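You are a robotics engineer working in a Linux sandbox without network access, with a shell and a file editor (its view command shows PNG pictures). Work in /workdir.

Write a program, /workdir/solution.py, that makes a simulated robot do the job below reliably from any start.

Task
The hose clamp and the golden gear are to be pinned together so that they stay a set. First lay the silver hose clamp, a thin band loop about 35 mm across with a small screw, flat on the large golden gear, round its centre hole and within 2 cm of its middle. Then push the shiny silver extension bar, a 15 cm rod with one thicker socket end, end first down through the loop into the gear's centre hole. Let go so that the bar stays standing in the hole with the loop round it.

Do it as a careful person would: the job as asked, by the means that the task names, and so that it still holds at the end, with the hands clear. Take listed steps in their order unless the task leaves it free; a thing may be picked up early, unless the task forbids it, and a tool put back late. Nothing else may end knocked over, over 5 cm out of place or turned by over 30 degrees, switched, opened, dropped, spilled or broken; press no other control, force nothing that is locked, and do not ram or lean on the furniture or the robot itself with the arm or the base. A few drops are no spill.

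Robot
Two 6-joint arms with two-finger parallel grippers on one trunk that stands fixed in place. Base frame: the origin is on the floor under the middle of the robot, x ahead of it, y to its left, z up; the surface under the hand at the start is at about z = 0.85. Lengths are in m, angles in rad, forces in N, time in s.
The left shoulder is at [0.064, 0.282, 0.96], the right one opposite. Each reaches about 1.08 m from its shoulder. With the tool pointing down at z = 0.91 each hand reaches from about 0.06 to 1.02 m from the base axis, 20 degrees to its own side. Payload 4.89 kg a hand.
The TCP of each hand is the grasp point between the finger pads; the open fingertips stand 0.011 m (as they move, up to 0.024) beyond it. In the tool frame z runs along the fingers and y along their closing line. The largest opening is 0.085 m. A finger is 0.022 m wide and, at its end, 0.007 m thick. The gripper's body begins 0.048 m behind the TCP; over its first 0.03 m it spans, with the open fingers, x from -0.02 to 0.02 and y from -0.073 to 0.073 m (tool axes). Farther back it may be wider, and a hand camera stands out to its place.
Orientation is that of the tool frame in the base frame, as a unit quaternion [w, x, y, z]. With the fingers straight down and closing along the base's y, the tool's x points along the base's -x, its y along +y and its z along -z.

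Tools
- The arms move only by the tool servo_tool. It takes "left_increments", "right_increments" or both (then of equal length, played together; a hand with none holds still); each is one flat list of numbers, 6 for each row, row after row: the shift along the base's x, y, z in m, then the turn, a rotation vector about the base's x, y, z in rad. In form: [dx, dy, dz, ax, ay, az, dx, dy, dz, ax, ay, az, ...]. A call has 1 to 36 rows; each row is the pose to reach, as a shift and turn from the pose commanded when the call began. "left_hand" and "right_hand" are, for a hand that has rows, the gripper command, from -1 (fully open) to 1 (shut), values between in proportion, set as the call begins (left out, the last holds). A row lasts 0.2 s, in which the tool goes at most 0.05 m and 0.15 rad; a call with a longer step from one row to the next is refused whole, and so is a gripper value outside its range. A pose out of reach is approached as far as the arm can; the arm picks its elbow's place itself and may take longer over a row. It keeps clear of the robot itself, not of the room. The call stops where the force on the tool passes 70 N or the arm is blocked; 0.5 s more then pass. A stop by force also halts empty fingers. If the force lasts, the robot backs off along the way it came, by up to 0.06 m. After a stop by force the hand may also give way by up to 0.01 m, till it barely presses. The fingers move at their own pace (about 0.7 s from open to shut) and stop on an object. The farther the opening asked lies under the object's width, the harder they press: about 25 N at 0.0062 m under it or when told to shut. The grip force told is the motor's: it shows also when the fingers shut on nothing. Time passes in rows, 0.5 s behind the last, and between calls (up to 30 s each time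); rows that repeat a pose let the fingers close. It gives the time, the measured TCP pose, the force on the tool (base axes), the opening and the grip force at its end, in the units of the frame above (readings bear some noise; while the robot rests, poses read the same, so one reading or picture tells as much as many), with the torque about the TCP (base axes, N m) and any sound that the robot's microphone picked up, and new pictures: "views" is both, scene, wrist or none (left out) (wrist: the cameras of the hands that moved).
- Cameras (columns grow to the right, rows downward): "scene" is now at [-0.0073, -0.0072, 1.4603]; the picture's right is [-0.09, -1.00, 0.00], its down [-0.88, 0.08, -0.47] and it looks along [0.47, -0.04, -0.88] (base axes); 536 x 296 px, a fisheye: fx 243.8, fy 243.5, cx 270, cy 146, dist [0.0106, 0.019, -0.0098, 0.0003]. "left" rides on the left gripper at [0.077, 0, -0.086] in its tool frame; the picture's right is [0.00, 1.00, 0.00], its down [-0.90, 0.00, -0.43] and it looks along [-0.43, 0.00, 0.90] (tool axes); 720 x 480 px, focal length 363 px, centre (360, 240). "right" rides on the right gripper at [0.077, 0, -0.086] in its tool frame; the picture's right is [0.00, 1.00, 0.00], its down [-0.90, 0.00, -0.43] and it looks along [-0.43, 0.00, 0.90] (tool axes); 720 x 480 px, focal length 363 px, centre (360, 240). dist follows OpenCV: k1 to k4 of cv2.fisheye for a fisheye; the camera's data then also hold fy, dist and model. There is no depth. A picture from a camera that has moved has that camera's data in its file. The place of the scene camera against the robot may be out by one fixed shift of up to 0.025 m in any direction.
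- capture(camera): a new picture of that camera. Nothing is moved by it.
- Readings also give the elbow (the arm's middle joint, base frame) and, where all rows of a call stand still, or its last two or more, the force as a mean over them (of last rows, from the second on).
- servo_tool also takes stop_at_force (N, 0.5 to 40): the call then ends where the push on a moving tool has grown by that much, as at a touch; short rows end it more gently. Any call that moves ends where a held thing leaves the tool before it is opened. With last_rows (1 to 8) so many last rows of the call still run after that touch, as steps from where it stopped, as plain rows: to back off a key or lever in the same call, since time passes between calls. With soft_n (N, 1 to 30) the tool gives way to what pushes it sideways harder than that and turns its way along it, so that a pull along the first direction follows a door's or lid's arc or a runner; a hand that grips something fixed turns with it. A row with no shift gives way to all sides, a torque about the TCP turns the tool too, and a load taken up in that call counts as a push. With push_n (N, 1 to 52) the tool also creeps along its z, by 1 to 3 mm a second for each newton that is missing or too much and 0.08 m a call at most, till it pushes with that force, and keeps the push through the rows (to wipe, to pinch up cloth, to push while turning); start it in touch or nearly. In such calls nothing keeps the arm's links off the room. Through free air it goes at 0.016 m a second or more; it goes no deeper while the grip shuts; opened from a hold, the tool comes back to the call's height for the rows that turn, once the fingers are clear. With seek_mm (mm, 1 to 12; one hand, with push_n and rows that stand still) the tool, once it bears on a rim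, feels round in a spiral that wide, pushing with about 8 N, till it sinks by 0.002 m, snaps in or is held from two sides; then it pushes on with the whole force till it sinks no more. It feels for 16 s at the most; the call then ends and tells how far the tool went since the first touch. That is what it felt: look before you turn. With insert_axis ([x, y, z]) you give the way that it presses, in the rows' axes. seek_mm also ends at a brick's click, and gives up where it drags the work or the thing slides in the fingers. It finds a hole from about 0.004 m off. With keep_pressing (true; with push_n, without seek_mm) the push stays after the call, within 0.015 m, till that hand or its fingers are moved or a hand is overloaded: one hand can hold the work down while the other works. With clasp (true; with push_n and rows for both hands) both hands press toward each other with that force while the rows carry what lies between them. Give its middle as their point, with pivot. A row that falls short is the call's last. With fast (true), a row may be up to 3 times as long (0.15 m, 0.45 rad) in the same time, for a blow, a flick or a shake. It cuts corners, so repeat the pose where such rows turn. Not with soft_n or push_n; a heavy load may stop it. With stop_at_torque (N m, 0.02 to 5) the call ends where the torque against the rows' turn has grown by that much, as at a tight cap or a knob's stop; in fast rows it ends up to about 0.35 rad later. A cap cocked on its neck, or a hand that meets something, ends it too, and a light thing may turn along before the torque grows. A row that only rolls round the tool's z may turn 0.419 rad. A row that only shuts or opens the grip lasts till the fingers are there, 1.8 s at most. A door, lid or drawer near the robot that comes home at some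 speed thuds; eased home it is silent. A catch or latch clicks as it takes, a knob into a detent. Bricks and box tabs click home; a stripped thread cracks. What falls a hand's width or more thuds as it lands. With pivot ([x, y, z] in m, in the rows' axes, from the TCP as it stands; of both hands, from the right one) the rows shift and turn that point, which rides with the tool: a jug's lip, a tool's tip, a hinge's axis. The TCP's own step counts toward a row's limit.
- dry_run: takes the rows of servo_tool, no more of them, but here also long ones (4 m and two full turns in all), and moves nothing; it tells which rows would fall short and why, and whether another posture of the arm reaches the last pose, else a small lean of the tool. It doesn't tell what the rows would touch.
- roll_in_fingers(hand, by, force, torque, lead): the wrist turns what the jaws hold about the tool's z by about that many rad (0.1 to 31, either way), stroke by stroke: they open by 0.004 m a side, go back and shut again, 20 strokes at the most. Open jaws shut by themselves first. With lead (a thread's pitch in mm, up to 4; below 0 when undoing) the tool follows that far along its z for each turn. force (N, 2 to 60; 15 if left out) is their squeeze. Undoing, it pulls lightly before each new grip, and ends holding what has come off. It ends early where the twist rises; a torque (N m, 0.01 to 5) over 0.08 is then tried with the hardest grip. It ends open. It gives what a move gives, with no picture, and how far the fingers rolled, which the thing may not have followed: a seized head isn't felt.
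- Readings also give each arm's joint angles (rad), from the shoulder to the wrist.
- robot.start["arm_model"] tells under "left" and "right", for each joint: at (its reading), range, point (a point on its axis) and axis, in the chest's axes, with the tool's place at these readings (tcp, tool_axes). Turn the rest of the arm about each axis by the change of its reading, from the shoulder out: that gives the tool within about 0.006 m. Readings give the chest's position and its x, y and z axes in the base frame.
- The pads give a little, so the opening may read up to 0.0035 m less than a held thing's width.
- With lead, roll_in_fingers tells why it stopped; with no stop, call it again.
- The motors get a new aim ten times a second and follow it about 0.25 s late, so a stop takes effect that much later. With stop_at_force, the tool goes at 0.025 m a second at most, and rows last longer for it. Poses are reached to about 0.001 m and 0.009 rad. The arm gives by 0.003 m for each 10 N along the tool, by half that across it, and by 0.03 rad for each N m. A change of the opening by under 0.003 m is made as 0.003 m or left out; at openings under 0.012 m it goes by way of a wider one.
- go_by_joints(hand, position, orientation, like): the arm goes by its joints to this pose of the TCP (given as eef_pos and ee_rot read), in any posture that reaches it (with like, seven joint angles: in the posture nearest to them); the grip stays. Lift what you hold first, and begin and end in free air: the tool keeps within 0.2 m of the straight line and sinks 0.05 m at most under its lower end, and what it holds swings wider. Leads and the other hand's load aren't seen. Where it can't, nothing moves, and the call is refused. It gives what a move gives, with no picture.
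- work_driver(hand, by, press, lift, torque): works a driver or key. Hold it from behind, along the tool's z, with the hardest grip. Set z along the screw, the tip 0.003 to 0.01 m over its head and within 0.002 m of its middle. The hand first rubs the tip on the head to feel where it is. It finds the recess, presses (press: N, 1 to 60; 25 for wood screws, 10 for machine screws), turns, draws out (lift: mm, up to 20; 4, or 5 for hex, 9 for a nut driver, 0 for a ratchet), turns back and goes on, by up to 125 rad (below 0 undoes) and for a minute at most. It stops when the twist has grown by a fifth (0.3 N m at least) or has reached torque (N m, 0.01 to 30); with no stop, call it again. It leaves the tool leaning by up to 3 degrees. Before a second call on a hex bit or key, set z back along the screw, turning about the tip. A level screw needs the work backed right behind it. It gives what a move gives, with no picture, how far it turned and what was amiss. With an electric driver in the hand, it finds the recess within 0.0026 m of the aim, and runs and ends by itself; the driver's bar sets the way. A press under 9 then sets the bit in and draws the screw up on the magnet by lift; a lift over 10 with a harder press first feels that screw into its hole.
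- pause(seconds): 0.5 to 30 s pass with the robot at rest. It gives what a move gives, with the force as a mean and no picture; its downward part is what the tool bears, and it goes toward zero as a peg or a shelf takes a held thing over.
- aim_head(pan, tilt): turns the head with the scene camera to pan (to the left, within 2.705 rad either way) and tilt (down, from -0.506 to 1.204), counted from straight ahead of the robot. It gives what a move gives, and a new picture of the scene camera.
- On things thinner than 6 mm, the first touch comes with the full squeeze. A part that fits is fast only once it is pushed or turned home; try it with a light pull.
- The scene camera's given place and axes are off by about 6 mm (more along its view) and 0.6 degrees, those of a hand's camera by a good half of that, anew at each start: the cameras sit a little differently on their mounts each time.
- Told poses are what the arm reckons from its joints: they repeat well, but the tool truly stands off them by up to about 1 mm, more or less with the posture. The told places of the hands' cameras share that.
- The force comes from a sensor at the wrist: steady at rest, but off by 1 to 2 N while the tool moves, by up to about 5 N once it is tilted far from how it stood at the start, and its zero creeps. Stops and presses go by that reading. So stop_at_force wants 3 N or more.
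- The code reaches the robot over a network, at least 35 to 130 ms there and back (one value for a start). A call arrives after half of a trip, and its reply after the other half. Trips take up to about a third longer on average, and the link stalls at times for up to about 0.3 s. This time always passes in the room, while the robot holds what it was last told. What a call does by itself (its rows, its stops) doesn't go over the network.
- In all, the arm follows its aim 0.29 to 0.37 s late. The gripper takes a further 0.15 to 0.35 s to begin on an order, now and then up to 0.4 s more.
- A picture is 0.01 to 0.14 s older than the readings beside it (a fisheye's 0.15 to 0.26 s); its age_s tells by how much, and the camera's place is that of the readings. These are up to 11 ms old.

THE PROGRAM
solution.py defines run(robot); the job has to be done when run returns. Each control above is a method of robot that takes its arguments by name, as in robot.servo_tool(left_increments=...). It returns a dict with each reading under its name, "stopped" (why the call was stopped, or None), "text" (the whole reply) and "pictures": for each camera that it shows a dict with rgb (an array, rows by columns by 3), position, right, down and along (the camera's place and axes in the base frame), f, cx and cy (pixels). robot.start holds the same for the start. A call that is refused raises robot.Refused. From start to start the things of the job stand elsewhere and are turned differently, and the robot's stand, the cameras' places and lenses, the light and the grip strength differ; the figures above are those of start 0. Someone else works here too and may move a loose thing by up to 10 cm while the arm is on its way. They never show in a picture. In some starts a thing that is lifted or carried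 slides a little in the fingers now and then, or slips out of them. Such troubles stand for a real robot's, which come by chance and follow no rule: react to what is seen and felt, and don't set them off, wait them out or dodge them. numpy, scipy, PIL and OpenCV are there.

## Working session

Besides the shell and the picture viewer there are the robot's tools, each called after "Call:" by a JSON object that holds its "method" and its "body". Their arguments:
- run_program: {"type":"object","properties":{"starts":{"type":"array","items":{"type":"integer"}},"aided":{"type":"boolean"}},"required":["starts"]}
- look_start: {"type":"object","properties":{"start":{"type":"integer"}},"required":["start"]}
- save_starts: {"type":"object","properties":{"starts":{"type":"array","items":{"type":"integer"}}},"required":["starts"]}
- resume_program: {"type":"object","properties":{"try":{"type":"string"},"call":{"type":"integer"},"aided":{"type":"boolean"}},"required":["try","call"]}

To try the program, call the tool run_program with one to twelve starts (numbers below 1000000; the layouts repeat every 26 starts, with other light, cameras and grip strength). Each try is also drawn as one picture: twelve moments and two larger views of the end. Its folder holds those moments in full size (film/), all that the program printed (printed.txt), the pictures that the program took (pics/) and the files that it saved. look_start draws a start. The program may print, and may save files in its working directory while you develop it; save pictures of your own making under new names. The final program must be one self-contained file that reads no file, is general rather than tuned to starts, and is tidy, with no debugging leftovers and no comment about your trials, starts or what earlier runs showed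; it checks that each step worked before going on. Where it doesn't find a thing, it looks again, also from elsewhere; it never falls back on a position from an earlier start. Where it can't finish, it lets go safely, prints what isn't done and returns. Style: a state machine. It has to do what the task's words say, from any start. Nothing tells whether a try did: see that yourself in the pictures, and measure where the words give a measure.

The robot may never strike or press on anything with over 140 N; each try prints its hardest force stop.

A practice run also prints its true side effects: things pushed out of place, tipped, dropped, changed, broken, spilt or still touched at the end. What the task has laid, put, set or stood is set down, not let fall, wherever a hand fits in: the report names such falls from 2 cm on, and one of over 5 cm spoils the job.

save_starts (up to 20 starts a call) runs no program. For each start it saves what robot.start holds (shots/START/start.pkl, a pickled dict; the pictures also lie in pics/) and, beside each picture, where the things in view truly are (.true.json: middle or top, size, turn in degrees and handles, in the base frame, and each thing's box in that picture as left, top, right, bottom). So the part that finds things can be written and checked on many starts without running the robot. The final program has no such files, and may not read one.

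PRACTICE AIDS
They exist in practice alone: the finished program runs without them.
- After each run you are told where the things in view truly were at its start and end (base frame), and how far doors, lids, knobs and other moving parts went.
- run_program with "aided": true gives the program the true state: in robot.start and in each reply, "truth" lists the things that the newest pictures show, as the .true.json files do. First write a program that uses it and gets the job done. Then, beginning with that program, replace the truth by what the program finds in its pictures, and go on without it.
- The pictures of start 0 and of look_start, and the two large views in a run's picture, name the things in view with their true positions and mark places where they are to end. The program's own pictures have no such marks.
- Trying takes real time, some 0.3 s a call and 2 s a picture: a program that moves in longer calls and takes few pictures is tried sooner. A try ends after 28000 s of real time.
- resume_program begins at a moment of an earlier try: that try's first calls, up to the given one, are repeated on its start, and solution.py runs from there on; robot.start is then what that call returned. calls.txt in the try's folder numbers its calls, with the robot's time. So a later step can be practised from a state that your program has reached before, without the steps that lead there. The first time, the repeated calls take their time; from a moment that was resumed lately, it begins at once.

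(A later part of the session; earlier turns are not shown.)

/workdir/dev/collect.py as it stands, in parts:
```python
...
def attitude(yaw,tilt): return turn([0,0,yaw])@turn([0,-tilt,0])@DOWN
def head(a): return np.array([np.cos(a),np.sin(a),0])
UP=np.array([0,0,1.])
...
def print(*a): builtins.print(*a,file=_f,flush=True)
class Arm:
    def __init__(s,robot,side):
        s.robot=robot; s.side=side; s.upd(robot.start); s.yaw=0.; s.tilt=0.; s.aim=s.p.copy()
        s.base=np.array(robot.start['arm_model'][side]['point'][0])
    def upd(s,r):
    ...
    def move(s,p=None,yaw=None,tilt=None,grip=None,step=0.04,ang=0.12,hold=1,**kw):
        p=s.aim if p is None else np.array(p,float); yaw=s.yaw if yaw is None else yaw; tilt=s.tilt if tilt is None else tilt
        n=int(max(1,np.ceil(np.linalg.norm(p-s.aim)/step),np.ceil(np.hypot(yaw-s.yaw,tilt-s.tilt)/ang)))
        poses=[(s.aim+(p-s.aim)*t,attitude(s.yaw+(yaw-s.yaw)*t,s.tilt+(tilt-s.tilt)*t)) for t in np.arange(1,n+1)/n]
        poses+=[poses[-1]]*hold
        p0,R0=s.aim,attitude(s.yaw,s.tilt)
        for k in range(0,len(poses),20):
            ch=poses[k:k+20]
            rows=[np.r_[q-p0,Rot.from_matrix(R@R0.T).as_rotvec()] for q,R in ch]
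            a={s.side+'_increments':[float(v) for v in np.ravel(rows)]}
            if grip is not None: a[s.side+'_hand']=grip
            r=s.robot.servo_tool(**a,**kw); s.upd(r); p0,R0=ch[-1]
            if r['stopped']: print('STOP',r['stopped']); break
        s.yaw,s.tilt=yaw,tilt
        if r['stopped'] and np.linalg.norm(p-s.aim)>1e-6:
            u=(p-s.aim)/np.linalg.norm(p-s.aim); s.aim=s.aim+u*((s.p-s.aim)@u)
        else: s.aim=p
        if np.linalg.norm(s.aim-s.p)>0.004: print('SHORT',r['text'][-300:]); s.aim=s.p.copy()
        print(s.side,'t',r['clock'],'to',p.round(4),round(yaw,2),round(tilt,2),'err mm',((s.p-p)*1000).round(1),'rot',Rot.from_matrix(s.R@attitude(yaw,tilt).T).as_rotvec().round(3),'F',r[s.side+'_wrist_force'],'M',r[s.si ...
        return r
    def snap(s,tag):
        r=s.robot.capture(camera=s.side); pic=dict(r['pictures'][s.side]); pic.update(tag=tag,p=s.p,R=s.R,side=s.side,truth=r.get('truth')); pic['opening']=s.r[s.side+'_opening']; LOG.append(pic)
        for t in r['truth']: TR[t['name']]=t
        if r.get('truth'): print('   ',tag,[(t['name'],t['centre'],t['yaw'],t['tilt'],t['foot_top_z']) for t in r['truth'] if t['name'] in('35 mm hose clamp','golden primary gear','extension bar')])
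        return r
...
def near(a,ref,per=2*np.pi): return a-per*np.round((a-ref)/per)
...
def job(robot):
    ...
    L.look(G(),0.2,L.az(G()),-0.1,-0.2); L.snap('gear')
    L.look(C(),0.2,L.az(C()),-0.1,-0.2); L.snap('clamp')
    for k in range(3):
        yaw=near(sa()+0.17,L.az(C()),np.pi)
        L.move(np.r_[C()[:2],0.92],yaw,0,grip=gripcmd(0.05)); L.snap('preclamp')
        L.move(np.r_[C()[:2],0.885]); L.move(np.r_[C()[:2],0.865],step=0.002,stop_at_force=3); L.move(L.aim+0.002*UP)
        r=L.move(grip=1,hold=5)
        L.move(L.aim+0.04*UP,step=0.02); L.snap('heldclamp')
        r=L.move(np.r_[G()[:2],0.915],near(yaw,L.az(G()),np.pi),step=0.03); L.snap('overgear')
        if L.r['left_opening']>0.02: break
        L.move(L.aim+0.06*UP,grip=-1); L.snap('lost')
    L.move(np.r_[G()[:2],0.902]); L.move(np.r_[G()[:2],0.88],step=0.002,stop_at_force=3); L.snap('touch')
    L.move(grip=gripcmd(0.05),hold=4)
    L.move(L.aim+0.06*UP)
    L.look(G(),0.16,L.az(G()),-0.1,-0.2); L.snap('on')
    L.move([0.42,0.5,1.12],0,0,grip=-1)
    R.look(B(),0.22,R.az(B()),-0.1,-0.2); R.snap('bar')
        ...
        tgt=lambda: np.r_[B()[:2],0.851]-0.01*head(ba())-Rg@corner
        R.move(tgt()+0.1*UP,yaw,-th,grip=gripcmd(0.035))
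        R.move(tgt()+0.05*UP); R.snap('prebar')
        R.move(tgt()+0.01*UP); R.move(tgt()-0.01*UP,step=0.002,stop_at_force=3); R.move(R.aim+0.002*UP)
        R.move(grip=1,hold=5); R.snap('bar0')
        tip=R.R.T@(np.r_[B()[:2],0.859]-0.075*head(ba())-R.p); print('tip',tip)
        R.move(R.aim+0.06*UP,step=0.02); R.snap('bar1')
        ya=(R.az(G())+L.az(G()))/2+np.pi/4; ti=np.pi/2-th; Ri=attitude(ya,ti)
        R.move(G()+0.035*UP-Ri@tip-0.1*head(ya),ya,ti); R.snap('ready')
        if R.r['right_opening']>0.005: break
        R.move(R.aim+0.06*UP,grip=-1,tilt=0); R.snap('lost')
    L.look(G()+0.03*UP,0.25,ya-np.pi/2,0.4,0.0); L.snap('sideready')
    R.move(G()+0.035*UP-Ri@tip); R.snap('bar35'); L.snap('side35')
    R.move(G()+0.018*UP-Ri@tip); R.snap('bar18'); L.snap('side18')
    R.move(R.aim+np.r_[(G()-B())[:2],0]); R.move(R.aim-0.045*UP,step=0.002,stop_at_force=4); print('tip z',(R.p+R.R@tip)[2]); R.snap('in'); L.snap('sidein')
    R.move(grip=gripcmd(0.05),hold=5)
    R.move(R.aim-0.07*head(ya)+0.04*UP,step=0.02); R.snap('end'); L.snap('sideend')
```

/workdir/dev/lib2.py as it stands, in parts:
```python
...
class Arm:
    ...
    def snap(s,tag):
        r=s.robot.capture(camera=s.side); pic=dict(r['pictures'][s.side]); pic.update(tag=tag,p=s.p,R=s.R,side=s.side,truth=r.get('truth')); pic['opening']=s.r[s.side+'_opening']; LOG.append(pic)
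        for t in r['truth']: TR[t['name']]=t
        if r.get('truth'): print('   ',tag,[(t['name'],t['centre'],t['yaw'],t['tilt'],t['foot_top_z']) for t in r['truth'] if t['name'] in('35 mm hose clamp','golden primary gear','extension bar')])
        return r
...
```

```bash
cd /workdir; sed -e "s/'35 mm hose clamp'/C/g; s/'golden primary gear'/G/g; s/'extension bar'/B/g; s/ rot \[[^]]*\]//; s/ M \[[^]]*\]//" runs/007_start1/trace.txt | sed -n '14,200p' | sed -E 's/ \[[^]]*\]$//; s/\(C, [^)]*\), //; s/\(G, [^)]*\)//' | cut -c1-170
```

```text
left t 18.1 to [0.6972 0.1663 0.865 ] -0.04 0 err mm [-0.  -0.   5.8] F [0.1, -0.1, 1.1] open 0.0505 0.0
left t 19.2 to [0.6972 0.1663 0.8728] -0.04 0 err mm [-0.1 -0.1  0.5] F [0.1, 0.0, 0.1] open 0.0505 0.2
left t 21.7 to [0.6972 0.1663 0.8728] -0.04 0 err mm [-0.1 -0.1  0.7] F [0.2, 0.0, 0.3] open 0.0353 26.3
left t 23.2 to [0.6972 0.1663 0.9128] -0.04 0 err mm [-0.   0.1  0.1] F [0.1, 0.0, -0.4] open 0.0353 26.6
    heldclamp [, (B, [0.595, -0.43, 0.859], 119.0, 0, [0.85, 0.869])]
left t 26.2 to [ 0.614 -0.081  0.915] -0.04 0 err mm [0.4 0.4 0.2] F [0.4, 0.3, 0.4] open 0.0353 26.3
    overgear [, (B, [0.595, -0.43, 0.859], 119.0, 0, [0.85, 0.869])]
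left t 27.4 to [ 0.614 -0.081  0.902] -0.04 0 err mm [ 0.1  0.3 -0.1] F [0.3, -0.1, 0.2] open 0.0353 26.8
STOP stopped in row 6 (left hand): the force on the tool changed by as much as was asked; the commanded pose now lies on the row's line, as far along as the tool got
left t 29.3 to [ 0.614 -0.081  0.88 ] -0.04 0 err mm [ 0.4  0.2 14.4] F [0.2, -0.1, 1.1] open 0.0353 26.4
    touch [, (B, [0.595, -0.43, 0.859], 119.0, 0, [0.85, 0.869])]
left t 31.5 to [ 0.614  -0.081   0.8944] -0.04 0 err mm [0.4 0.2 0. ] F [0.0, -0.1, 0.6] open 0.0505 0.0
left t 32.8 to [ 0.614  -0.081   0.9544] -0.04 0 err mm [0.5 0.  0. ] F [-0.1, 0.1, 0.2] open 0.0505 0.1
left t 34.9 to [ 0.6469 -0.1108  0.936 ] -0.74 -0.1 err mm [ 0.2  0.6 -0.8] F [0.0, 0.3, -0.2] open 0.0505 0.1
    on [, (B, [0.595, -0.43, 0.859], 119.0, 0, [0.85, 0.869])]
left t 39.3 to [0.42 0.5  1.12] 0 0 err mm [-0.1  0.2  0. ] F [0.1, -0.1, 0.2] open 0.0851 0.0
right t 41.6 to [ 0.6305 -0.4307  0.9833] -0.02 -0.1 err mm [-0.5  0.5 -0.3] F [0.5, -0.2, 0.4] open 0.0851 0.0
    bar [, (B, [0.595, -0.43, 0.859], 119.0, 0, [0.85, 0.869])]
right t 46.2 to [ 0.5975 -0.4344  0.9772] 2.08 -0.61 err mm [-0.1  0.3  0.4] F [-5.4, -0.5, -0.5] open 0.0347 0.1
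right t 47.5 to [ 0.5975 -0.4344  0.9272] 2.08 -0.61 err mm [-0.2  0.5  0.5] F [-5.7, -0.4, 0.2] open 0.0347 0.1
    prebar [, (B, [0.595, -0.43, 0.859], 119.0, 0, [0.85, 0.869])]
right t 49.0 to [ 0.5975 -0.4344  0.8872] 2.08 -0.61 err mm [0.1 0.2 0.2] F [-4.9, -0.4, 0.1] open 0.0347 0.1
STOP stopped in row 9 (right hand): the force on the tool changed by as much as was asked; the commanded pose now lies on the row's line, as far along as the tool got
right t 51.3 to [ 0.5975 -0.4344  0.8672] 2.08 -0.61 err mm [0.  0.5 8.4] F [-4.7, -1.0, 0.4] open 0.0347 0.0
right t 52.4 to [ 0.5975 -0.4344  0.8776] 2.08 -0.61 err mm [-0.1  0.5 -0.1] F [-5.1, -0.4, 0.0] open 0.0347 0.1
right t 55.3 to [ 0.5975 -0.4344  0.8776] 2.08 -0.61 err mm [-0.1  0.5 -0.1] F [-5.1, -0.6, 0.2] open 0.0112 26.8
    bar0 [, (B, [0.595, -0.43, 0.859], 119.0, 0, [0.85, 0.869])]
tip
STOP stopped in row 4 (right hand): the held thing left the tool; the commanded pose is now the measured one
right t 56.9 to [ 0.5975 -0.4344  0.9376] 2.08 -0.61 err mm [-0.4  0.5 -0.2] F [-4.9, -0.5, -0.7] open 0.0 22.2
    bar1 [, (B, [0.584, -0.433, 0.856], 118.0, 177, [0.842, 0.869])]
right t 61.5 to [ 0.5226 -0.1567  0.9764] 0.69 0.96 err mm [-1.1  0.5  0.4] F [-1.0, -0.4, 1.1] open 0.0 21.7
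    ready [, (B, [0.584, -0.433, 0.856], 119.0, 177, [0.842, 0.869])]
right t 64.2 to [ 0.5226 -0.1567  1.0364] 0.69 0 err mm [-0.6  0.1  0.3] F [-0.9, -0.3, 0.0] open 0.0851 0.0
    lost [, (B, [0.584, -0.433, 0.856], 119.0, 177, [0.842, 0.869])]
right t 67.8 to [ 0.5865 -0.4374  0.9772] 2.08 -0.61 err mm [0.  0.7 0.5] F [-5.7, 0.1, -0.5] open 0.0353 0.1
right t 69.1 to [ 0.5865 -0.4374  0.9272] 2.08 -0.61 err mm [-0.1  0.6 -0.3] F [-5.3, -0.7, 0.4] open 0.0353 0.0
    prebar [, (B, [0.584, -0.433, 0.856], 119.0, 177, [0.842, 0.869])]
right t 70.5 to [ 0.5865 -0.4374  0.8872] 2.08 -0.61 err mm [-0.1  0.5  0.2] F [-5.1, -0.9, 0.3] open 0.0353 0.2
STOP stopped in row 9 (right hand): the force on the tool changed by as much as was asked; the commanded pose now lies on the row's line, as far along as the tool got
right t 72.9 to [ 0.5865 -0.4374  0.8672] 2.08 -0.61 err mm [-0.2  0.7  8.1] F [-5.5, -0.1, 1.4] open 0.0353 0.1
right t 74.0 to [ 0.5865 -0.4374  0.8773] 2.08 -0.61 err mm [-0.2  0.8  0.1] F [-5.5, -1.0, 0.2] open 0.0353 0.0
right t 76.5 to [ 0.5865 -0.4374  0.8773] 2.08 -0.61 err mm [-0.2  0.8  0.2] F [-5.6, -1.1, 0.6] open 0.0112 26.7
    bar0 [, (B, [0.584, -0.433, 0.856], 119.0, 176, [0.842, 0.869])]
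tip
right t 78.3 to [ 0.5865 -0.4374  0.9373] 2.08 -0.61 err mm [-0.5  0.6  0. ] F [-5.3, -1.0, -1.3] open 0.0112 27.1
    bar1 [, (B, [0.584, -0.433, 0.915], 119.0, 176, [0.902, 0.929])]
STOP stopped in row 8 (right hand): the held thing left the tool; the commanded pose is now the measured one
right t 80.7 to [ 0.5226 -0.1571  0.9766] 0.69 0.96 err mm [  35.7 -158.   -22.4] F [0.8, -0.5, 0.4] open 0.0 21.5
    ready [, (B, [0.557, -0.309, 0.858], 97.0, 84, [0.846, 0.869])]
right t 83.3 to [ 0.5586 -0.3151  1.0145] 0.69 0 err mm [-0.5  0.4  0. ] F [-4.2, -2.5, 1.3] open 0.0851 0.1
    lost [, (B, [0.556, -0.309, 0.858], 96.0, 79, [0.845, 0.87])]
right t 86.3 to [ 0.5565 -0.314   0.9772] 1.68 -0.61 err mm [-0.  -0.1 -0.3] F [-12.6, -3.4, 1.3] open 0.0353 0.1
right t 87.6 to [ 0.5565 -0.314   0.9272] 1.68 -0.61 err mm [-0.  -0.3 -0.1] F [-12.2, -3.5, 1.3] open 0.0353 0.1
    prebar [, (B, [0.556, -0.309, 0.858], 96.0, 79, [0.845, 0.87])]
STOP stopped in row 3 (right hand): the force on the tool passed its limit at 70 N (the readings are from after the stop); the commanded pose is now the measured one
right t 88.9 to [ 0.5565 -0.314   0.8872] 1.68 -0.61 err mm [ 0.2  0.  14.7] F [-12.0, -3.3, 1.2] open 0.0353 0.3
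STOP stopped in row 2 (right hand): the force on the tool changed by as much as was asked; the commanded pose now lies on the row's line, as far along as the tool got
right t 89.9 to [ 0.5565 -0.314   0.8672] 1.68 -0.61 err mm [ 0.4  0.1 34.8] F [-12.3, -3.2, 2.0] open 0.0353 0.0
right t 91.0 to [ 0.5565 -0.314   0.904 ] 1.68 -0.61 err mm [0.3 0.3 0.1] F [-11.6, -3.0, 1.0] open 0.0353 0.0
right t 93.5 to [ 0.5565 -0.314   0.904 ] 1.68 -0.61 err mm [0.3 0.3 0.1] F [-11.8, -2.7, 0.9] open 0.0 20.5
    bar0 [, (B, [0.556, -0.309, 0.858], 96.0, 79, [0.845, 0.87])]
tip
right t 95.1 to [ 0.5565 -0.314   0.964 ] 1.68 -0.61 err mm [0.2 0.1 0. ] F [-12.3, -3.5, 0.7] open 0.0 20.8
    bar1 [, (B, [0.556, -0.309, 0.858], 96.0, 79, [0.845, 0.87])]
right t 99.3 to [ 0.4591 -0.168   0.9249] 0.69 0.96 err mm [-0.1  0.1  0.3] F [0.7, 0.1, 0.1] open 0.0 20.3
    ready [, (B, [0.556, -0.309, 0.858], 96.0, 79, [0.845, 0.87])]
right t 101.9 to [ 0.4591 -0.168   0.9849] 0.69 0 err mm [ 0.2 -0.2  0.1] F [-3.5, -3.0, 1.3] open 0.0851 0.1
    lost [, (B, [0.556, -0.309, 0.858], 96.0, 79, [0.845, 0.87])]
left t 105.7 to [ 0.5612 -0.0173  1.0176] -0.88 0.4 err mm [-0.4  0.1 -0.2] F [-1.0, -0.6, 0.9] open 0.0851 0.0
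    sideready [, (B, [0.556, -0.309, 0.858], 96.0, 79, [0.845, 0.87])]
right t 107.3 to [ 0.5361 -0.1042  0.9249] 0.69 0 err mm [ 0.6 -2.4  1.9] F [-6.2, -17.1, 10.9] open 0.0848 0.0
    bar35 [, (B, [0.556, -0.309, 0.858], 96.0, 79, [0.845, 0.87])]
    side35 [, (B, [0.556, -0.309, 0.858], 96.0, 79, [0.845, 0.87])]
right t 108.7 to [ 0.5361 -0.1042  0.9079] 0.69 0 err mm [-0.1  0.6 -0.3] F [-3.6, -3.2, 1.6] open 0.0851 0.1
    bar18 [, (B, [0.556, -0.309, 0.858], 96.0, 79, [0.845, 0.87])]
    side18 [, (B, [0.556, -0.309, 0.858], 96.0, 79, [0.845, 0.87])]
SHORT d (1 is at the shoulder); short by 0.02 m and 0.0 rad)
right joints allow a turn about the tool's z of:
chest position:
chest axes: [[1.0, 0.0001, 0.0], [-0.0001, 1.0, 0.0001], [0.0, -0.0001, 1.0]]
head pan, tilt:
stops so far: 1, the hardest at 70 N
right t 110.5 to [0.5941 0.1238 0.9079] 0.69 0 err mm [-24.3 -95.6  -0.5] F [-3.2, -3.2, 1.4] open 0.0851 0.0
STOP stopped in row 11 (right hand): the force on the tool changed by as much as was asked; the commanded pose now lies on the row's line, as far along as the tool got
right t 113.3 to [0.5698 0.0282 0.8624] 0.69 0 err mm [-0.7  0.1 28.3] F [-3.2, -2.6, 2.7] open 0.0851 0.0
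tip z 0.8133794892265512
    in [, (B, [0.556, -0.309, 0.858], 96.0, 79, [0.845, 0.87])]
    sidein [, (B, [0.556, -0.309, 0.858], 96.0, 79, [0.845, 0.87])]
right t 116.0 to [0.5698 0.0282 0.8907] 0.69 0 err mm [-0.8  0.1  0. ] F [-3.4, -2.3, 1.4] open 0.0505 0.1
right t 117.9 to [ 0.5159 -0.0165  0.9307] 0.69 0 err mm [ 0.4  0.4 -2.3] F [6.4, 4.7, -6.2] open 0.0505 0.1
    end [, (B, [0.556, -0.309, 0.858], 96.0, 79, [0.845, 0.87])]
    sideend [, (B, [0.556, -0.309, 0.858], 96.0, 79, [0.845, 0.87])]
```

View /workdir/runs/007_start1/film.png

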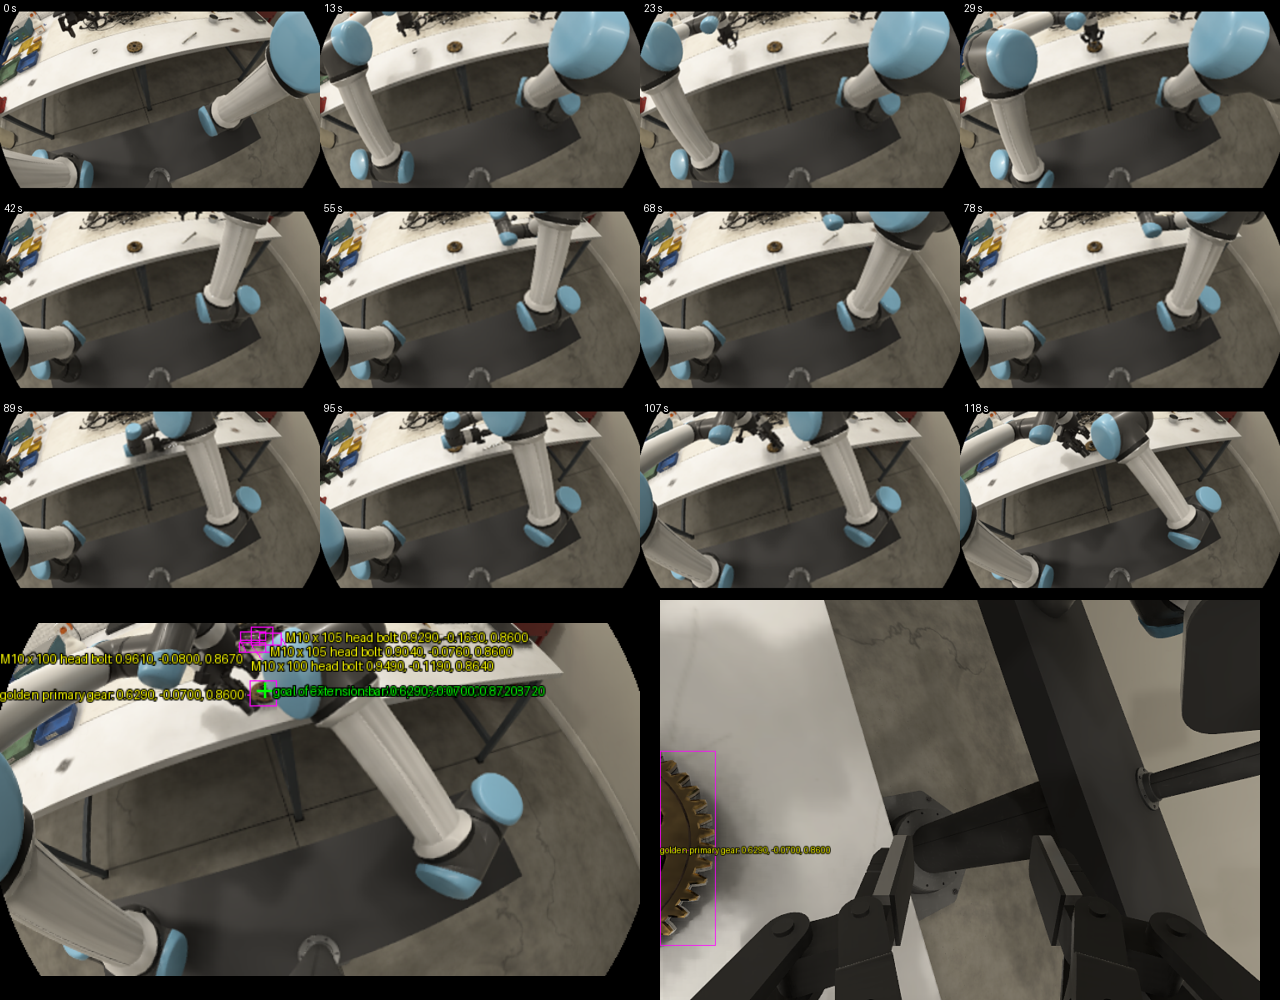

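```bash
cd /workdir; python3 - <<'E'
s=open('dev/collect.py').read()
s=s.replace("s.aim=s.p.copy()\n        s.base","s.aim=s.p.copy(); s.aimR=s.R\n        s.base")
s=s.replace("p0,R0=s.aim,attitude(s.yaw,s.tilt)","p0,R0=s.aim,s.aimR; y0,t0=s.yaw,s.tilt")
s=s.replace("        if r['stopped'] and np.linalg.norm(p-s.aim)>1e-6:","""        s.aimR=attitude(yaw,tilt)
        if r['stopped'] and 'measured' in r['stopped']:
            s.aim=s.p.copy(); s.aimR=s.R
            s.yaw=near(np.arctan2(-s.R[0,1],s.R[1,1]),(y0+yaw)/2); s.tilt=np.arctan2(s.R[:,2]@head(s.yaw),-s.R[2,2])
        elif r['stopped'] and np.linalg.norm(p-s.aim)>1e-6:""")
s=s.replace("        return r\n    def look","""        if 0.005<pic['opening']<0.04 and s.r[s.side+'_gripper_force']>5:
            t=TR['extension bar' if pic['opening']<0.02 else '35 mm hose clamp']; print('INHAND',tag,(s.R.T@(t['centre']-s.p)*1000).round(0),t['foot_top_z'],pic['opening'])
        return r
    def look""")
s=s.replace("        r=L.move(np.r_[G()[:2],0.915]","        if L.r['left_opening']>0.02: r=L.move(np.r_[G()[:2],0.915]")
s=s.replace("        R.move(G()+0.035*UP-Ri@tip-0.1","        if R.r['right_opening']>0.005: R.move(G()+0.035*UP-Ri@tip-0.1")
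s=s.replace("    L.look(G()+0.03*UP,0.25","    else: return\n    L.look(G()+0.03*UP,0.25")
s=s.replace("R.snap('side35')","R.snap('side35')").replace("    R.move(G()+0.018*UP","    if R.r['right_opening']<0.005: return\n    R.move(G()+0.018*UP")
s=s.replace("    R.move(R.aim+np.r_[(G()-B())[:2],0])","    if R.r['right_opening']<0.005: return\n    R.move(R.aim+np.r_[(G()-B())[:2],0])")
open('dev/collect.py','w').write(s)
E
cp dev/collect.py solution.py; python3 -c "import ast;ast.parse(open('solution.py').read())"
```

```text
(no output)
```

Call:
{"method": "run_program", "body": {"starts": [1,4,5,6,7,8,11,12,13], "aided": true}}

```text
start 1: the program ran to its end; ended at 78 s after 57 calls; force stops 0; side effects: none; picture: runs/008_start1/film.png
truly, at the start (base frame, m): 35 mm hose clamp middle [0.694, 0.167, 0.854], turned 168.0 degrees; golden primary gear middle [0.614, -0.081, 0.86], turned 15.0 degrees; extension bar middle [0.595, -0.43, 0.859], turned 119.0 degrees
truly, at the end (base frame, m): 35 mm hose clamp middle [0.612, -0.073, 0.875], turned 172.0 degrees; golden primary gear middle [0.614, -0.081, 0.86], turned 15.0 degrees; extension bar middle [0.621, -0.015, 0.873], turned 84.0 degrees; M10 x 105 head bolt middle [0.904, -0.076, 0.86], turned -129.0 degrees; black wire connector middle [0.903, -0.057, 0.858], turned -141.0 degrees; M10 x 105 head bolt middle [0.922, -0.209, 0.86], turned -77.0 degrees; M10 x 105 head bolt middle [0.929, -0.163, 0.86], turned -77.0 degrees; M6 x 22 flange bolt middle [0.94, -0.123, 0.857], turned -153.0 degrees; tall 10 mm hex nut middle [0.944, -0.059, 0.856], turned -3.0 degrees; thin signal wire middle [0.956, -0.031, 0.869]; M6 x 34 flange bolt middle [0.949, -0.148, 0.857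], turned -60.0 degrees; M10 x 100 head bolt middle [0.949, -0.119, 0.864], turned -50.0 degrees; clutch lifter plate middle [0.95, -0.079, 0.856], turned -90.0 degrees; M10 x 100 head bolt middle [0.961, -0.08, 0.867], turned -116.0 degrees; M6 x 36 flange bolt middle [0.958, -0.145, 0.857], turned -56.0 degrees; brass cable eye middle [0.954, 0.098, 0.87], turned 107.0 degrees
truly, parts that move: oil pump gear turns from 0 (shut) to 360 (open) degrees: -0 at the start, -0 to -0 on the way, -0 at the end

start 4: the program ran to its end; ended at 80 s after 60 calls; force stops 0; side effects: none; picture: runs/008_start4/film.png
truly, at the start (base frame, m): 35 mm hose clamp middle [0.654, 0.294, 0.854], turned -7.0 degrees; golden primary gear middle [0.603, 0.064, 0.86], turned 66.0 degrees; extension bar middle [0.608, -0.195, 0.859], turned 161.0 degrees
truly, at the end (base frame, m): 35 mm hose clamp middle [0.607, 0.064, 0.875], turned -6.0 degrees; golden primary gear middle [0.603, 0.064, 0.86], turned 66.0 degrees; extension bar middle [0.602, 0.063, 0.925], turned -124.0 degrees; M10 x 105 head bolt middle [0.954, 0.024, 0.86], turned -129.0 degrees; black wire connector middle [0.953, 0.043, 0.858], turned -141.0 degrees
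truly, parts that move: oil pump gear turns from 0 (shut) to 360 (open) degrees: -0 at the start, -0 to -0 on the way, -0 at the end

start 5: the program ran to its end; ended at 83 s after 59 calls; force stops 0; side effects: none; picture: runs/008_start5/film.png
truly, at the start (base frame, m): 35 mm hose clamp middle [0.678, 0.34, 0.854], turned 33.0 degrees; golden primary gear middle [0.546, 0.066, 0.86], turned 179.0 degrees; extension bar middle [0.616, -0.144, 0.859], turned -94.0 degrees
truly, at the end (base frame, m): 35 mm hose clamp middle [0.549, 0.068, 0.875], turned 34.0 degrees; golden primary gear middle [0.546, 0.066, 0.86], turned 179.0 degrees; extension bar middle [0.545, 0.064, 0.925], turned -127.0 degrees; M10 x 105 head bolt middle [0.904, -0.026, 0.86], turned -129.0 degrees; black wire connector middle [0.903, -0.007, 0.858], turned -141.0 degrees
truly, parts that move: oil pump gear turns from 0 (shut) to 360 (open) degrees: -0 at the start, -0 to -0 on the way, -0 at the end

start 6: the program ran to its end; ended at 96 s after 72 calls; force stops 0; side effects: none; picture: runs/008_start6/film.png
truly, at the start (base frame, m): 35 mm hose clamp middle [0.692, 0.282, 0.854], turned 63.0 degrees; golden primary gear middle [0.52, 0.153, 0.86], turned 35.0 degrees; extension bar middle [0.611, -0.135, 0.859], turned -43.0 degrees
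truly, at the end (base frame, m): 35 mm hose clamp middle [0.518, 0.149, 0.875], turned -116.0 degrees; golden primary gear middle [0.52, 0.153, 0.86], turned 35.0 degrees; extension bar middle [0.518, 0.152, 0.925], turned -121.0 degrees; black wire connector middle [0.853, 0.043, 0.858], turned -141.0 degrees; M10 x 105 head bolt middle [0.854, 0.024, 0.86], turned -129.0 degrees; M6 x 22 flange bolt middle [0.89, -0.023, 0.857], turned -153.0 degrees; thin signal wire middle [0.906, 0.069, 0.869]; clutch lifter plate middle [0.9, 0.021, 0.856], turned -90.0 degrees; M10 x 105 head bolt middle [0.879, -0.063, 0.86], turned -77.0 degrees
truly, parts that move: oil pump gear turns from 0 (shut) to 360 (open) degrees: -0 at the start, -0 to -0 on the way, -0 at the end

start 7: the program ran to its end; ended at 85 s after 60 calls; force stops 0; side effects: none; picture: runs/008_start7/film.png
truly, at the start (base frame, m): 35 mm hose clamp middle [0.567, 0.208, 0.854], turned -158.0 degrees; golden primary gear middle [0.677, -0.033, 0.86], turned 6.0 degrees; extension bar middle [0.668, -0.39, 0.859], turned -144.0 degrees; brass cable eye middle [0.954, 0.148, 0.87], turned 107.0 degrees; thin black lead middle [0.958, 0.164, 0.857]; M6 x 25 flange bolt middle [0.846, -0.388, 0.857], turned 147.0 degrees; earth lead middle [1.02, 0.22, 0.858]; black wire connector middle [0.903, -0.007, 0.858], turned -141.0 degrees; ribbed starter cable middle [1.026, 0.181, 0.863]; rubber grommet middle [0.982, 0.072, 0.858], turned -90.0 degrees; booted cable terminal middle [1.042, 0.321, 0.862], turned 51.0 degrees; M10 x 105 head bolt middle [0.904, -0.026, 0.86], turned -129.0 degrees
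truly, at the end (base frame, m): 35 mm hose clamp middle [0.674, -0.034, 0.875], turned -157.0 degrees; golden primary gear middle [0.677, -0.033, 0.86], turned 6.0 degrees; extension bar middle [0.676, -0.034, 0.925], turned -134.0 degrees; M10 x 105 head bolt middle [0.904, -0.026, 0.86], turned -129.0 degrees; black wire connector middle [0.903, -0.007, 0.858], turned -141.0 degrees; M10 x 105 head bolt middle [0.929, -0.113, 0.86], turned -77.0 degrees; M10 x 105 head bolt middle [0.922, -0.159, 0.86], turned -77.0 degrees; M6 x 22 flange bolt middle [0.94, -0.073, 0.857], turned -153.0 degrees; M6 x 51 flange bolt middle [0.944, -0.109, 0.857], turned -63.0 degrees; M6 x 34 flange bolt middle [0.949, -0.098, 0.857], turned -60.0 degrees; M10 x 100 head bolt middle [0.949, -0.069, 0.864], turned -50.0 degrees; tall 10 mm hex nut middle [0.944, -0.009, 0.856], turned -3.0 degrees; M5 x 15 flange bolt middle [0.946, -0.188, 0.857], turned -178.0 degrees; clutch lifter plate middle [0.95, -0.029, 0.856], turned -90.0 degrees; M10 x 100 head bolt middle [0.961, -0.03, 0.867], turned -116.0 degrees; M6 x 36 flange bolt middle [0.958, -0.095, 0.857], turned -56.0 degrees
truly, parts that move: oil pump gear turns from 0 (shut) to 360 (open) degrees: -0 at the start, -0 to -0 on the way, -0 at the end

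start 8: the program ran to its end; ended at 78 s after 57 calls; force stops 0; side effects: none; picture: runs/008_start8/film.png
truly, at the start (base frame, m): 35 mm hose clamp middle [0.673, 0.268, 0.854], turned 120.0 degrees; golden primary gear middle [0.598, -0.103, 0.86], turned -146.0 degrees; extension bar middle [0.65, -0.287, 0.859], turned 14.0 degrees; M6 x 25 flange bolt middle [0.896, -0.388, 0.857], turned 147.0 degrees; M6 x 42 flange bolt middle [0.979, -0.354, 0.857], turned 63.0 degrees; M4 x 10 pan screw middle [0.991, -0.355, 0.855], turned -89.0 degrees; steel oil cup middle [0.8, -0.66, 0.873], turned -90.0 degrees; M6 x 25 flange bolt middle [1.0, -0.334, 0.857], turned -86.0 degrees; sealing washer middle [1.004, -0.312, 0.853], turned -90.0 degrees; M6 x 18 socket screw middle [1.017, -0.352, 0.857], turned 93.0 degrees; M10 x 105 head bolt middle [0.972, -0.159, 0.86], turned -77.0 degrees; long pickup cable middle [1.027, -0.337, 0.859]; M5 x 15 flange bolt middle [0.996, -0.188, 0.857], turned -178.0 degrees; M10 x 105 head bolt middle [1.011, -0.195, 0.86], turned -92.0 degrees
truly, at the end (base frame, m): 35 mm hose clamp middle [0.595, -0.099, 0.875], turned 120.0 degrees; golden primary gear middle [0.598, -0.103, 0.86], turned -146.0 degrees; extension bar middle [0.597, -0.104, 0.925], turned -137.0 degrees; M10 x 105 head bolt middle [0.954, -0.026, 0.86], turned -129.0 degrees; black wire connector middle [0.953, -0.007, 0.858], turned -141.0 degrees; M6 x 25 flange bolt middle [0.896, -0.388, 0.857], turned 147.0 degrees
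truly, parts that move: oil pump gear turns from 0 (shut) to 360 (open) degrees: -0 at the start, -0 to -0 on the way, -0 at the end

start 11: the program ran to its end; ended at 77 s after 58 calls; force stops 0; side effects: none; picture: runs/008_start11/film.png
truly, at the start (base frame, m): 35 mm hose clamp middle [0.727, 0.4, 0.854], turned 9.0 degrees; golden primary gear middle [0.583, 0.192, 0.86], turned 54.0 degrees; extension bar middle [0.644, -0.202, 0.859], turned 118.0 degrees; M10 x 105 head bolt middle [0.922, -0.109, 0.86], turned -77.0 degrees; M10 x 105 head bolt middle [0.904, 0.024, 0.86], turned -129.0 degrees; thin black lead middle [0.958, 0.214, 0.857]; M10 x 105 head bolt middle [0.929, -0.063, 0.86], turned -77.0 degrees
truly, at the end (base frame, m): 35 mm hose clamp middle [0.587, 0.193, 0.875], turned 9.0 degrees; golden primary gear middle [0.583, 0.192, 0.86], turned 54.0 degrees; extension bar middle [0.583, 0.191, 0.925], turned -120.0 degrees; black wire connector middle [0.903, 0.043, 0.858], turned -141.0 degrees; M10 x 105 head bolt middle [0.904, 0.024, 0.86], turned -129.0 degrees
truly, parts that move: oil pump gear turns from 0 (shut) to 360 (open) degrees: -0 at the start, -0 to -0 on the way, -0 at the end

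start 12: the program ran to its end; ended at 75 s after 57 calls; force stops 0; side effects: none; picture: runs/008_start12/film.png
truly, at the start (base frame, m): 35 mm hose clamp middle [0.601, 0.188, 0.854], turned 35.0 degrees; golden primary gear middle [0.711, -0.008, 0.86], turned -131.0 degrees; extension bar middle [0.723, -0.288, 0.859], turned 41.0 degrees; M6 x 25 flange bolt middle [0.846, -0.338, 0.857], turned 147.0 degrees; black wire connector middle [0.903, 0.043, 0.858], turned -141.0 degrees; M10 x 105 head bolt middle [0.904, 0.024, 0.86], turned -129.0 degrees
truly, at the end (base frame, m): 35 mm hose clamp middle [0.713, -0.006, 0.875], turned 44.0 degrees; golden primary gear middle [0.711, -0.008, 0.86], turned -131.0 degrees; extension bar middle [0.71, -0.009, 0.925], turned -131.0 degrees; M10 x 105 head bolt middle [0.904, 0.024, 0.86], turned -129.0 degrees; black wire connector middle [0.903, 0.043, 0.858], turned -141.0 degrees; M10 x 105 head bolt middle [0.922, -0.109, 0.86], turned -77.0 degrees; M10 x 105 head bolt middle [0.929, -0.063, 0.86], turned -77.0 degrees; M6 x 22 flange bolt middle [0.94, -0.023, 0.857], turned -153.0 degrees; M6 x 51 flange bolt middle [0.944, -0.059, 0.857], turned -63.0 degrees; M5 x 15 flange bolt middle [0.946, -0.138, 0.857], turned -178.0 degrees; M6 x 34 flange bolt middle [0.949, -0.048, 0.857], turned -60.0 degrees; M10 x 100 head bolt middle [0.949, -0.019, 0.864], turned -50.0 degrees; M6 x 36 flange bolt middle [0.958, -0.045, 0.857], turned -56.0 degrees; tall 10 mm hex nut middle [0.944, 0.041, 0.856], turned -3.0 degrees; clutch lifter plate middle [0.95, 0.021, 0.856], turned -90.0 degrees; M10 x 100 head bolt middle [0.961, 0.02, 0.867], turned -116.0 degrees
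truly, parts that move: oil pump gear turns from 0 (shut) to 360 (open) degrees: -0 at the start, -0 to -0 on the way, -0 at the end

start 13: the program ran to its end; ended at 111 s after 81 calls; force stops 0; side effects: none; picture: runs/008_start13/film.png
truly, at the start (base frame, m): 35 mm hose clamp middle [0.486, -0.026, 0.854], turned 10.0 degrees; golden primary gear middle [0.505, -0.135, 0.86], turned 97.0 degrees; extension bar middle [0.602, -0.331, 0.859], turned 82.0 degrees; M6 x 25 flange bolt middle [0.796, -0.438, 0.857], turned 147.0 degrees; steel oil cup middle [0.7, -0.71, 0.873], turned -90.0 degrees; M6 x 42 flange bolt middle [0.879, -0.404, 0.857], turned 63.0 degrees; M4 x 10 pan screw middle [0.891, -0.405, 0.855], turned -89.0 degrees; M6 x 25 flange bolt middle [0.9, -0.384, 0.857], turned -86.0 degrees; sealing washer middle [0.904, -0.362, 0.853], turned -90.0 degrees; M6 x 18 socket screw middle [0.917, -0.402, 0.857], turned 93.0 degrees; long pickup cable middle [0.927, -0.387, 0.859]
truly, at the end (base frame, m): 35 mm hose clamp middle [0.513, -0.129, 0.876], turned 8.0 degrees; golden primary gear middle [0.505, -0.135, 0.86], turned 97.0 degrees; extension bar middle [0.566, -0.108, 0.872], turned 27.0 degrees; M10 x 105 head bolt middle [0.854, -0.076, 0.86], turned -129.0 degrees; black wire connector middle [0.853, -0.057, 0.858], turned -141.0 degrees
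truly, parts that move: oil pump gear turns from 0 (shut) to 360 (open) degrees: -0 at the start, -0 to -0 on the way, -0 at the end
```

```bash
cd /workdir; for d in runs/008_*; do echo $d; grep -E "INHAND|left the|70 N|SHORT|tip z" $d/trace.txt | cut -c1-70 | awk '{printf "%s | ", $0} END {print ""}' | sed 's/INHAND //g; s/  */ /g'; done
```

```text
runs/008_start1
heldclamp [ 3. 0. 19.] [0.89, 0.898] 0.0353 | overgear [ 3. 1. 19.] [0.892, 0.9] 0.0353 | touch [ 3. 0. 19.] [0.871, 0.879] 0.0353 | bar0 [-16. 2. 14.] [0.845, 0.869] 0.0112 | bar1 [-15. 2. 13.] [0.905, 0.929] 0.0112 | ready [-15. 1. 14.] [0.905, 1.056] 0.0112 | bar35 [-16. 2. 14.] [0.904, 1.056] 0.0112 | bar18 [-15. 2. 14.] [0.887, 1.039] 0.0112 | tip z 0.8713018130086124 | in [-16. 2. 14.] [0.87, 1.021] 0.0112 | 
runs/008_start11
heldclamp [-4. -1. 19.] [0.89, 0.898] 0.0352 | overgear [-4. -0. 19.] [0.892, 0.9] 0.0352 | touch [-4. -0. 19.] [0.871, 0.879] 0.0352 | bar0 [36. 0. 48.] [0.85, 0.869] 0.0111 | bar1 [36. 0. 47.] [0.909, 0.928] 0.0111 | ready [35. 1. 48.] [0.905, 1.056] 0.0111 | bar35 [36. 0. 47.] [0.905, 1.056] 0.0111 | bar18 [35. -0. 49.] [0.889, 1.039] 0.0111 | tip z 0.8501826669305417 | in [36. -0. 48.] [0.85, 1.0] 0.0111 | 
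runs/008_start12
heldclamp [-4. -0. 19.] [0.889, 0.898] 0.0353 | overgear [-3. 0. 19.] [0.891, 0.9] 0.034 | touch [-3. 0. 19.] [0.871, 0.88] 0.034 | bar0 [-14. 0. 13.] [0.85, 0.869] 0.0111 | bar1 [-14. 0. 12.] [0.91, 0.929] 0.0111 | ready [-13. 0. 14.] [0.904, 1.054] 0.0111 | bar35 [-13. 0. 15.] [0.904, 1.054] 0.0111 | bar18 [-13. 1. 15.] [0.887, 1.038] 0.0111 | tip z 0.8521277036907775 | in [-13. 0. 15.] [0.85, 1.0] 0.0111 | 
runs/008_start13
heldclamp [-4. -0. 19.] [0.89, 0.898] 0.0351 | overgear [-3. -0. 19.] [0.892, 0.9] 0.0351 | touch [-3. -0. 19.] [0.871, 0.879] 0.0351 | bar0 [-14. -1. 13.] [0.846, 0.872] 0.0111 | STOP stopped in row 5 (right hand): the held thing left the tool; the | bar0 [-14. -1. 13.] [0.846, 0.872] 0.0111 | bar1 [-14. -1. 12.] [0.906, 0.932] 0.0111 | SHORT as far as the arm can: row 15 (row 15: the arm would meet the ro | ready [-14. -2. 12.] [0.902, 1.054] 0.0111 | bar35 [-14. -1. 12.] [0.904, 1.056] 0.0111 | bar18 [-14. -1. 13.] [0.887, 1.039] 0.0111 | tip z 0.870587483296303 | in [-14. -1. 12.] [0.87, 1.022] 0.0111 | 
runs/008_start4
heldclamp [-3. -1. 18.] [0.889, 0.898] 0.0352 | overgear [-3. -0. 19.] [0.892, 0.9] 0.0352 | touch [-4. -0. 19.] [0.871, 0.879] 0.0352 | bar0 [-15. 0. 12.] [0.849, 0.869] 0.0108 | bar1 [-15. -0. 12.] [0.909, 0.929] 0.0108 | ready [-15. 0. 12.] [0.906, 1.056] 0.0108 | bar35 [-14. -1. 12.] [0.906, 1.056] 0.0108 | bar18 [-14. -1. 12.] [0.889, 1.039] 0.0108 | tip z 0.8504632319969743 | in [-14. -0. 12.] [0.85, 1.0] 0.0108 | 
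runs/008_start5
heldclamp [-3. -1. 19.] [0.89, 0.898] 0.0351 | overgear [-4. -1. 19.] [0.892, 0.9] 0.0351 | touch [-4. -0. 19.] [0.871, 0.879] 0.0351 | bar0 [-15. -0. 12.] [0.85, 0.869] 0.0111 | bar1 [-15. -1. 12.] [0.909, 0.928] 0.0111 | ready [-14. -0. 11.] [0.906, 1.056] 0.0111 | bar35 [-14. -0. 11.] [0.905, 1.056] 0.0111 | bar18 [-14. -0. 11.] [0.889, 1.039] 0.0111 | tip z 0.8504720047610125 | in [-14. 0. 11.] [0.85, 1.0] 0.0111 | 
runs/008_start6
heldclamp [-4. 1. 20.] [0.89, 0.898] 0.0352 | overgear [-5. -1. 20.] [0.891, 0.899] 0.0352 | touch [-5. -1. 20.] [0.871, 0.879] 0.0352 | bar0 [-14. -0. 12.] [0.85, 0.869] 0.0112 | bar1 [-14. -1. 12.] [0.91, 0.928] 0.0112 | ready [-14. -0. 12.] [0.906, 1.057] 0.0112 | bar35 [-14. 0. 12.] [0.906, 1.056] 0.0112 | bar18 [-14. -0. 12.] [0.889, 1.04] 0.0112 | tip z 0.8498016108730615 | in [-14. -0. 12.] [0.85, 1.0] 0.0112 | 
runs/008_start7
heldclamp [ 3. 1. 19.] [0.89, 0.898] 0.0353 | overgear [ 3. 1. 19.] [0.892, 0.9] 0.0353 | touch [ 3. 0. 19.] [0.871, 0.879] 0.0353 | bar0 [-14. 0. 11.] [0.85, 0.869] 0.0112 | bar1 [-14. 0. 11.] [0.91, 0.929] 0.0112 | ready [-16. -1. 11.] [0.907, 1.057] 0.0112 | bar35 [-16. 0. 11.] [0.906, 1.057] 0.0112 | bar18 [-15. -0. 11.] [0.889, 1.039] 0.0112 | tip z 0.8492888807177424 | in [-16. -0. 12.] [0.85, 1.0] 0.0112 | 
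runs/008_start8
heldclamp [ 4. 0. 19.] [0.89, 0.898] 0.0352 | overgear [ 4. 0. 20.] [0.892, 0.9] 0.0352 | touch [ 4. 0. 19.] [0.871, 0.879] 0.0352 | bar0 [-14. 0. 11.] [0.85, 0.869] 0.0111 | bar1 [-15. -0. 11.] [0.91, 0.929] 0.0111 | ready [-13. -0. 16.] [0.902, 1.052] 0.0111 | bar35 [-13. 0. 16.] [0.901, 1.052] 0.0111 | bar18 [-13. -0. 16.] [0.885, 1.035] 0.0111 | tip z 0.853903194930687 | in [-13. -0. 16.] [0.85, 1.0] 0.0111 | 
```

```bash
cd /workdir; f(){ sed -e "s/'35 mm hose clamp'/C/g; s/'golden primary gear'/G/g; s/'extension bar'/B/g; s/ rot \[[^]]*\]//; s/ M \[[^]]*\]//; s/ F \[[^]]*\]//; s/ err mm \[[^]]*\]//" $1; }; f runs/008_start11/trace.txt | grep -E "^    (bar|prebar|bar0) |^right t [345]" | sed -E 's/\(C, [^)]*\), //; s/\(G, [^)]*\)//' | cut -c1-120| head -12; echo; f runs/008_start6/trace.txt | sed -n 7,26p | sed -E 's/\(B, [^)]*\)//; s/\(G, [^)]*\)//' | cut -c1-100; echo; f runs/008_start13/trace.txt | grep -A3 -B3 -E "SHORT|left the" | sed -E 's/\(C, [^)]*\), //; s/\(G, [^)]*\)//'| cut -c1-200
```

```text
right t 4.1 to [ 0.6939 -0.25    1.1076] 0 -0.25 open 0.0851 0.1 [0.051, 0.532, 0.0, 0.935, 1.216, 1.555, 0.047]
right t 40.7 to [ 0.6773 -0.1896  0.9833] 0.36 -0.1 open 0.0851 0.0 [0.161, 0.471, 0.0, 1.368, 1.742, 1.59, -0.199]
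    bar [, (B, [0.644, -0.202, 0.859], 118.0, 0, [0.85, 0.869])]
right t 44.7 to [ 0.6464 -0.2065  0.9772] 2.06 -0.61 open 0.0344 0.1 [0.356, 0.389, 0.0, 1.679, 2.164, 2.178, -1.735]
right t 46.1 to [ 0.6464 -0.2065  0.9272] 2.06 -0.61 open 0.0344 0.0 [0.356, 0.454, 0.0, 1.733, 2.283, 2.178, -1.735]
    prebar [, (B, [0.644, -0.202, 0.859], 118.0, 0, [0.85, 0.869])]
right t 47.5 to [ 0.6464 -0.2065  0.8872] 2.06 -0.61 open 0.0344 0.0 [0.356, 0.511, 0.0, 1.766, 2.374, 2.178, -1.735]
right t 49.9 to [ 0.6464 -0.2065  0.8672] 2.06 -0.61 open 0.0344 0.0 [0.356, 0.531, 0.0, 1.775, 2.4, 2.178, -1.733]
right t 51.0 to [ 0.6464 -0.2065  0.8771] 2.06 -0.61 open 0.0344 0.0 [0.356, 0.527, 0.0, 1.773, 2.396, 2.178, -1.733]
right t 53.6 to [ 0.6464 -0.2065  0.8771] 2.06 -0.61 open 0.0111 43.0 [0.358, 0.527, 0.0, 1.773, 2.396, 2.178, -1.735]
    bar0 [, (B, [0.673, -0.256, 0.859], 118.0, 1, [0.85, 0.869])]
right t 55.4 to [ 0.6464 -0.2065  0.9371] 2.06 -0.61 open 0.0111 42.8 [0.356, 0.438, 0.0, 1.724, 2.258, 2.176, -1.735]

    gear [(C, [0.692, 0.282, 0.854], 63.0, 0, [0.85, 0.858]), , ]
left t 12.0 to [0.7281 0.2707 0.9585] -0.22 -0.1 open 0.0853 0.2 [0.028, 0.548, 0.0, 1.318, 1.765, 1
    clamp [(C, [0.692, 0.282, 0.854], 63.0, 0, [0.85, 0.858]), , ]
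left t 15.4 to [0.6905 0.2791 0.92  ] 1.27 0 open 0.0504 0.0 [0.012, 0.45, 0.0, 1.6, 2.047, 1.573, 1
    preclamp [(C, [0.692, 0.282, 0.854], 63.0, 0, [0.85, 0.858]), , ]
left t 16.6 to [0.6905 0.2791 0.885 ] 1.27 0 open 0.0504 0.0 [0.012, 0.489, 0.0, 1.639, 2.128, 1.573
STOP stopped in row 10 (left hand): the force on the tool changed by as much as was asked; the comma
left t 19.0 to [0.6905 0.2791 0.865 ] 1.27 0 open 0.0504 0.0 [0.012, 0.508, 0.0, 1.653, 2.159, 1.573
left t 20.1 to [0.6905 0.2791 0.8736] 1.27 0 open 0.0504 0.1 [0.012, 0.504, 0.0, 1.649, 2.152, 1.573
left t 22.5 to [0.6905 0.2791 0.8736] 1.27 0 open 0.0352 33.6 [0.012, 0.504, 0.0, 1.651, 2.154, 1.57
left t 24.0 to [0.6905 0.2791 0.9136] 1.27 0 open 0.0352 33.7 [0.012, 0.456, 0.0, 1.609, 2.065, 1.57
    heldclamp [(C, [0.691, 0.283, 0.894], 64.0, 0, [0.89, 0.898]), , ]
INHAND heldclamp [-4.  1. 20.] [0.89, 0.898] 0.0352
left t 30.9 to [0.52  0.153 0.915] -1.87 0 open 0.0352 33.9 [0.271, 0.213, 0.0, 1.948, 2.159, 1.569,
    overgear [(C, [0.518, 0.149, 0.895], -116.0, 0, [0.891, 0.899]), , ]
INHAND overgear [-5. -1. 20.] [0.891, 0.899] 0.0352
left t 32.0 to [0.52  0.153 0.902] -1.87 0 open 0.0352 34.2 [0.271, 0.232, 0.0, 1.963, 2.192, 1.569,
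STOP stopped in row 6 (left hand): the force on the tool changed by as much as was asked; the comman
left t 33.8 to [0.52  0.153 0.88 ] -1.87 0 open 0.0352 34.0 [0.271, 0.243, 0.0, 1.972, 2.213, 1.569,
    touch [(C, [0.518, 0.149, 0.875], -116.0, 0, [0.871, 0.879]), , ]

    bar0 [, (B, [0.521, -0.314, 0.859], 75.0, 45, [0.846, 0.872])]
INHAND bar0 [-14.  -1.  13.] [0.846, 0.872] 0.0111
tip [0.04753328 0.00055759 0.05562137]
STOP stopped in row 5 (right hand): the held thing left the tool; the commanded pose is now the measured one
right t 74.9 to [ 0.5188 -0.3179  0.9371] 1.33 -0.61 open 0.0 27.3 [0.201, 0.241, 0.0, 1.89, 1.843, 2.115, -1.045]
    bar1 [, (B, [0.521, -0.313, 0.859], 75.0, 40, [0.846, 0.873])]
right t 77.2 to [ 0.5192 -0.3179  0.9972] 1.33 0 open 0.0853 0.1 [-0.072, -0.028, 0.0, 1.979, 1.95, 1.569, -1.4]
--
right t 90.6 to [ 0.5197 -0.3179  0.9373] 1.31 -0.61 open 0.0111 38.7 [0.197, 0.248, 0.0, 1.878, 1.824, 2.108, -1.028]
    bar1 [, (B, [0.522, -0.314, 0.919], 74.0, 43, [0.906, 0.932])]
INHAND bar1 [-14.  -1.  12.] [0.906, 0.932] 0.0111
SHORT as far as the arm can: row 15 (row 15: the arm would meet the robot's body; short by 0.009 m and 0.087 rad)
right joints allow a turn about the tool's z of: [3.665, -2.443]
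chest position: [0.0, 0.0, 0.96]
chest axes: [[1.0, 0.0, 0.0], [0.0, 1.0, 0.0], [0.0, 0.0, 1.0]]
```

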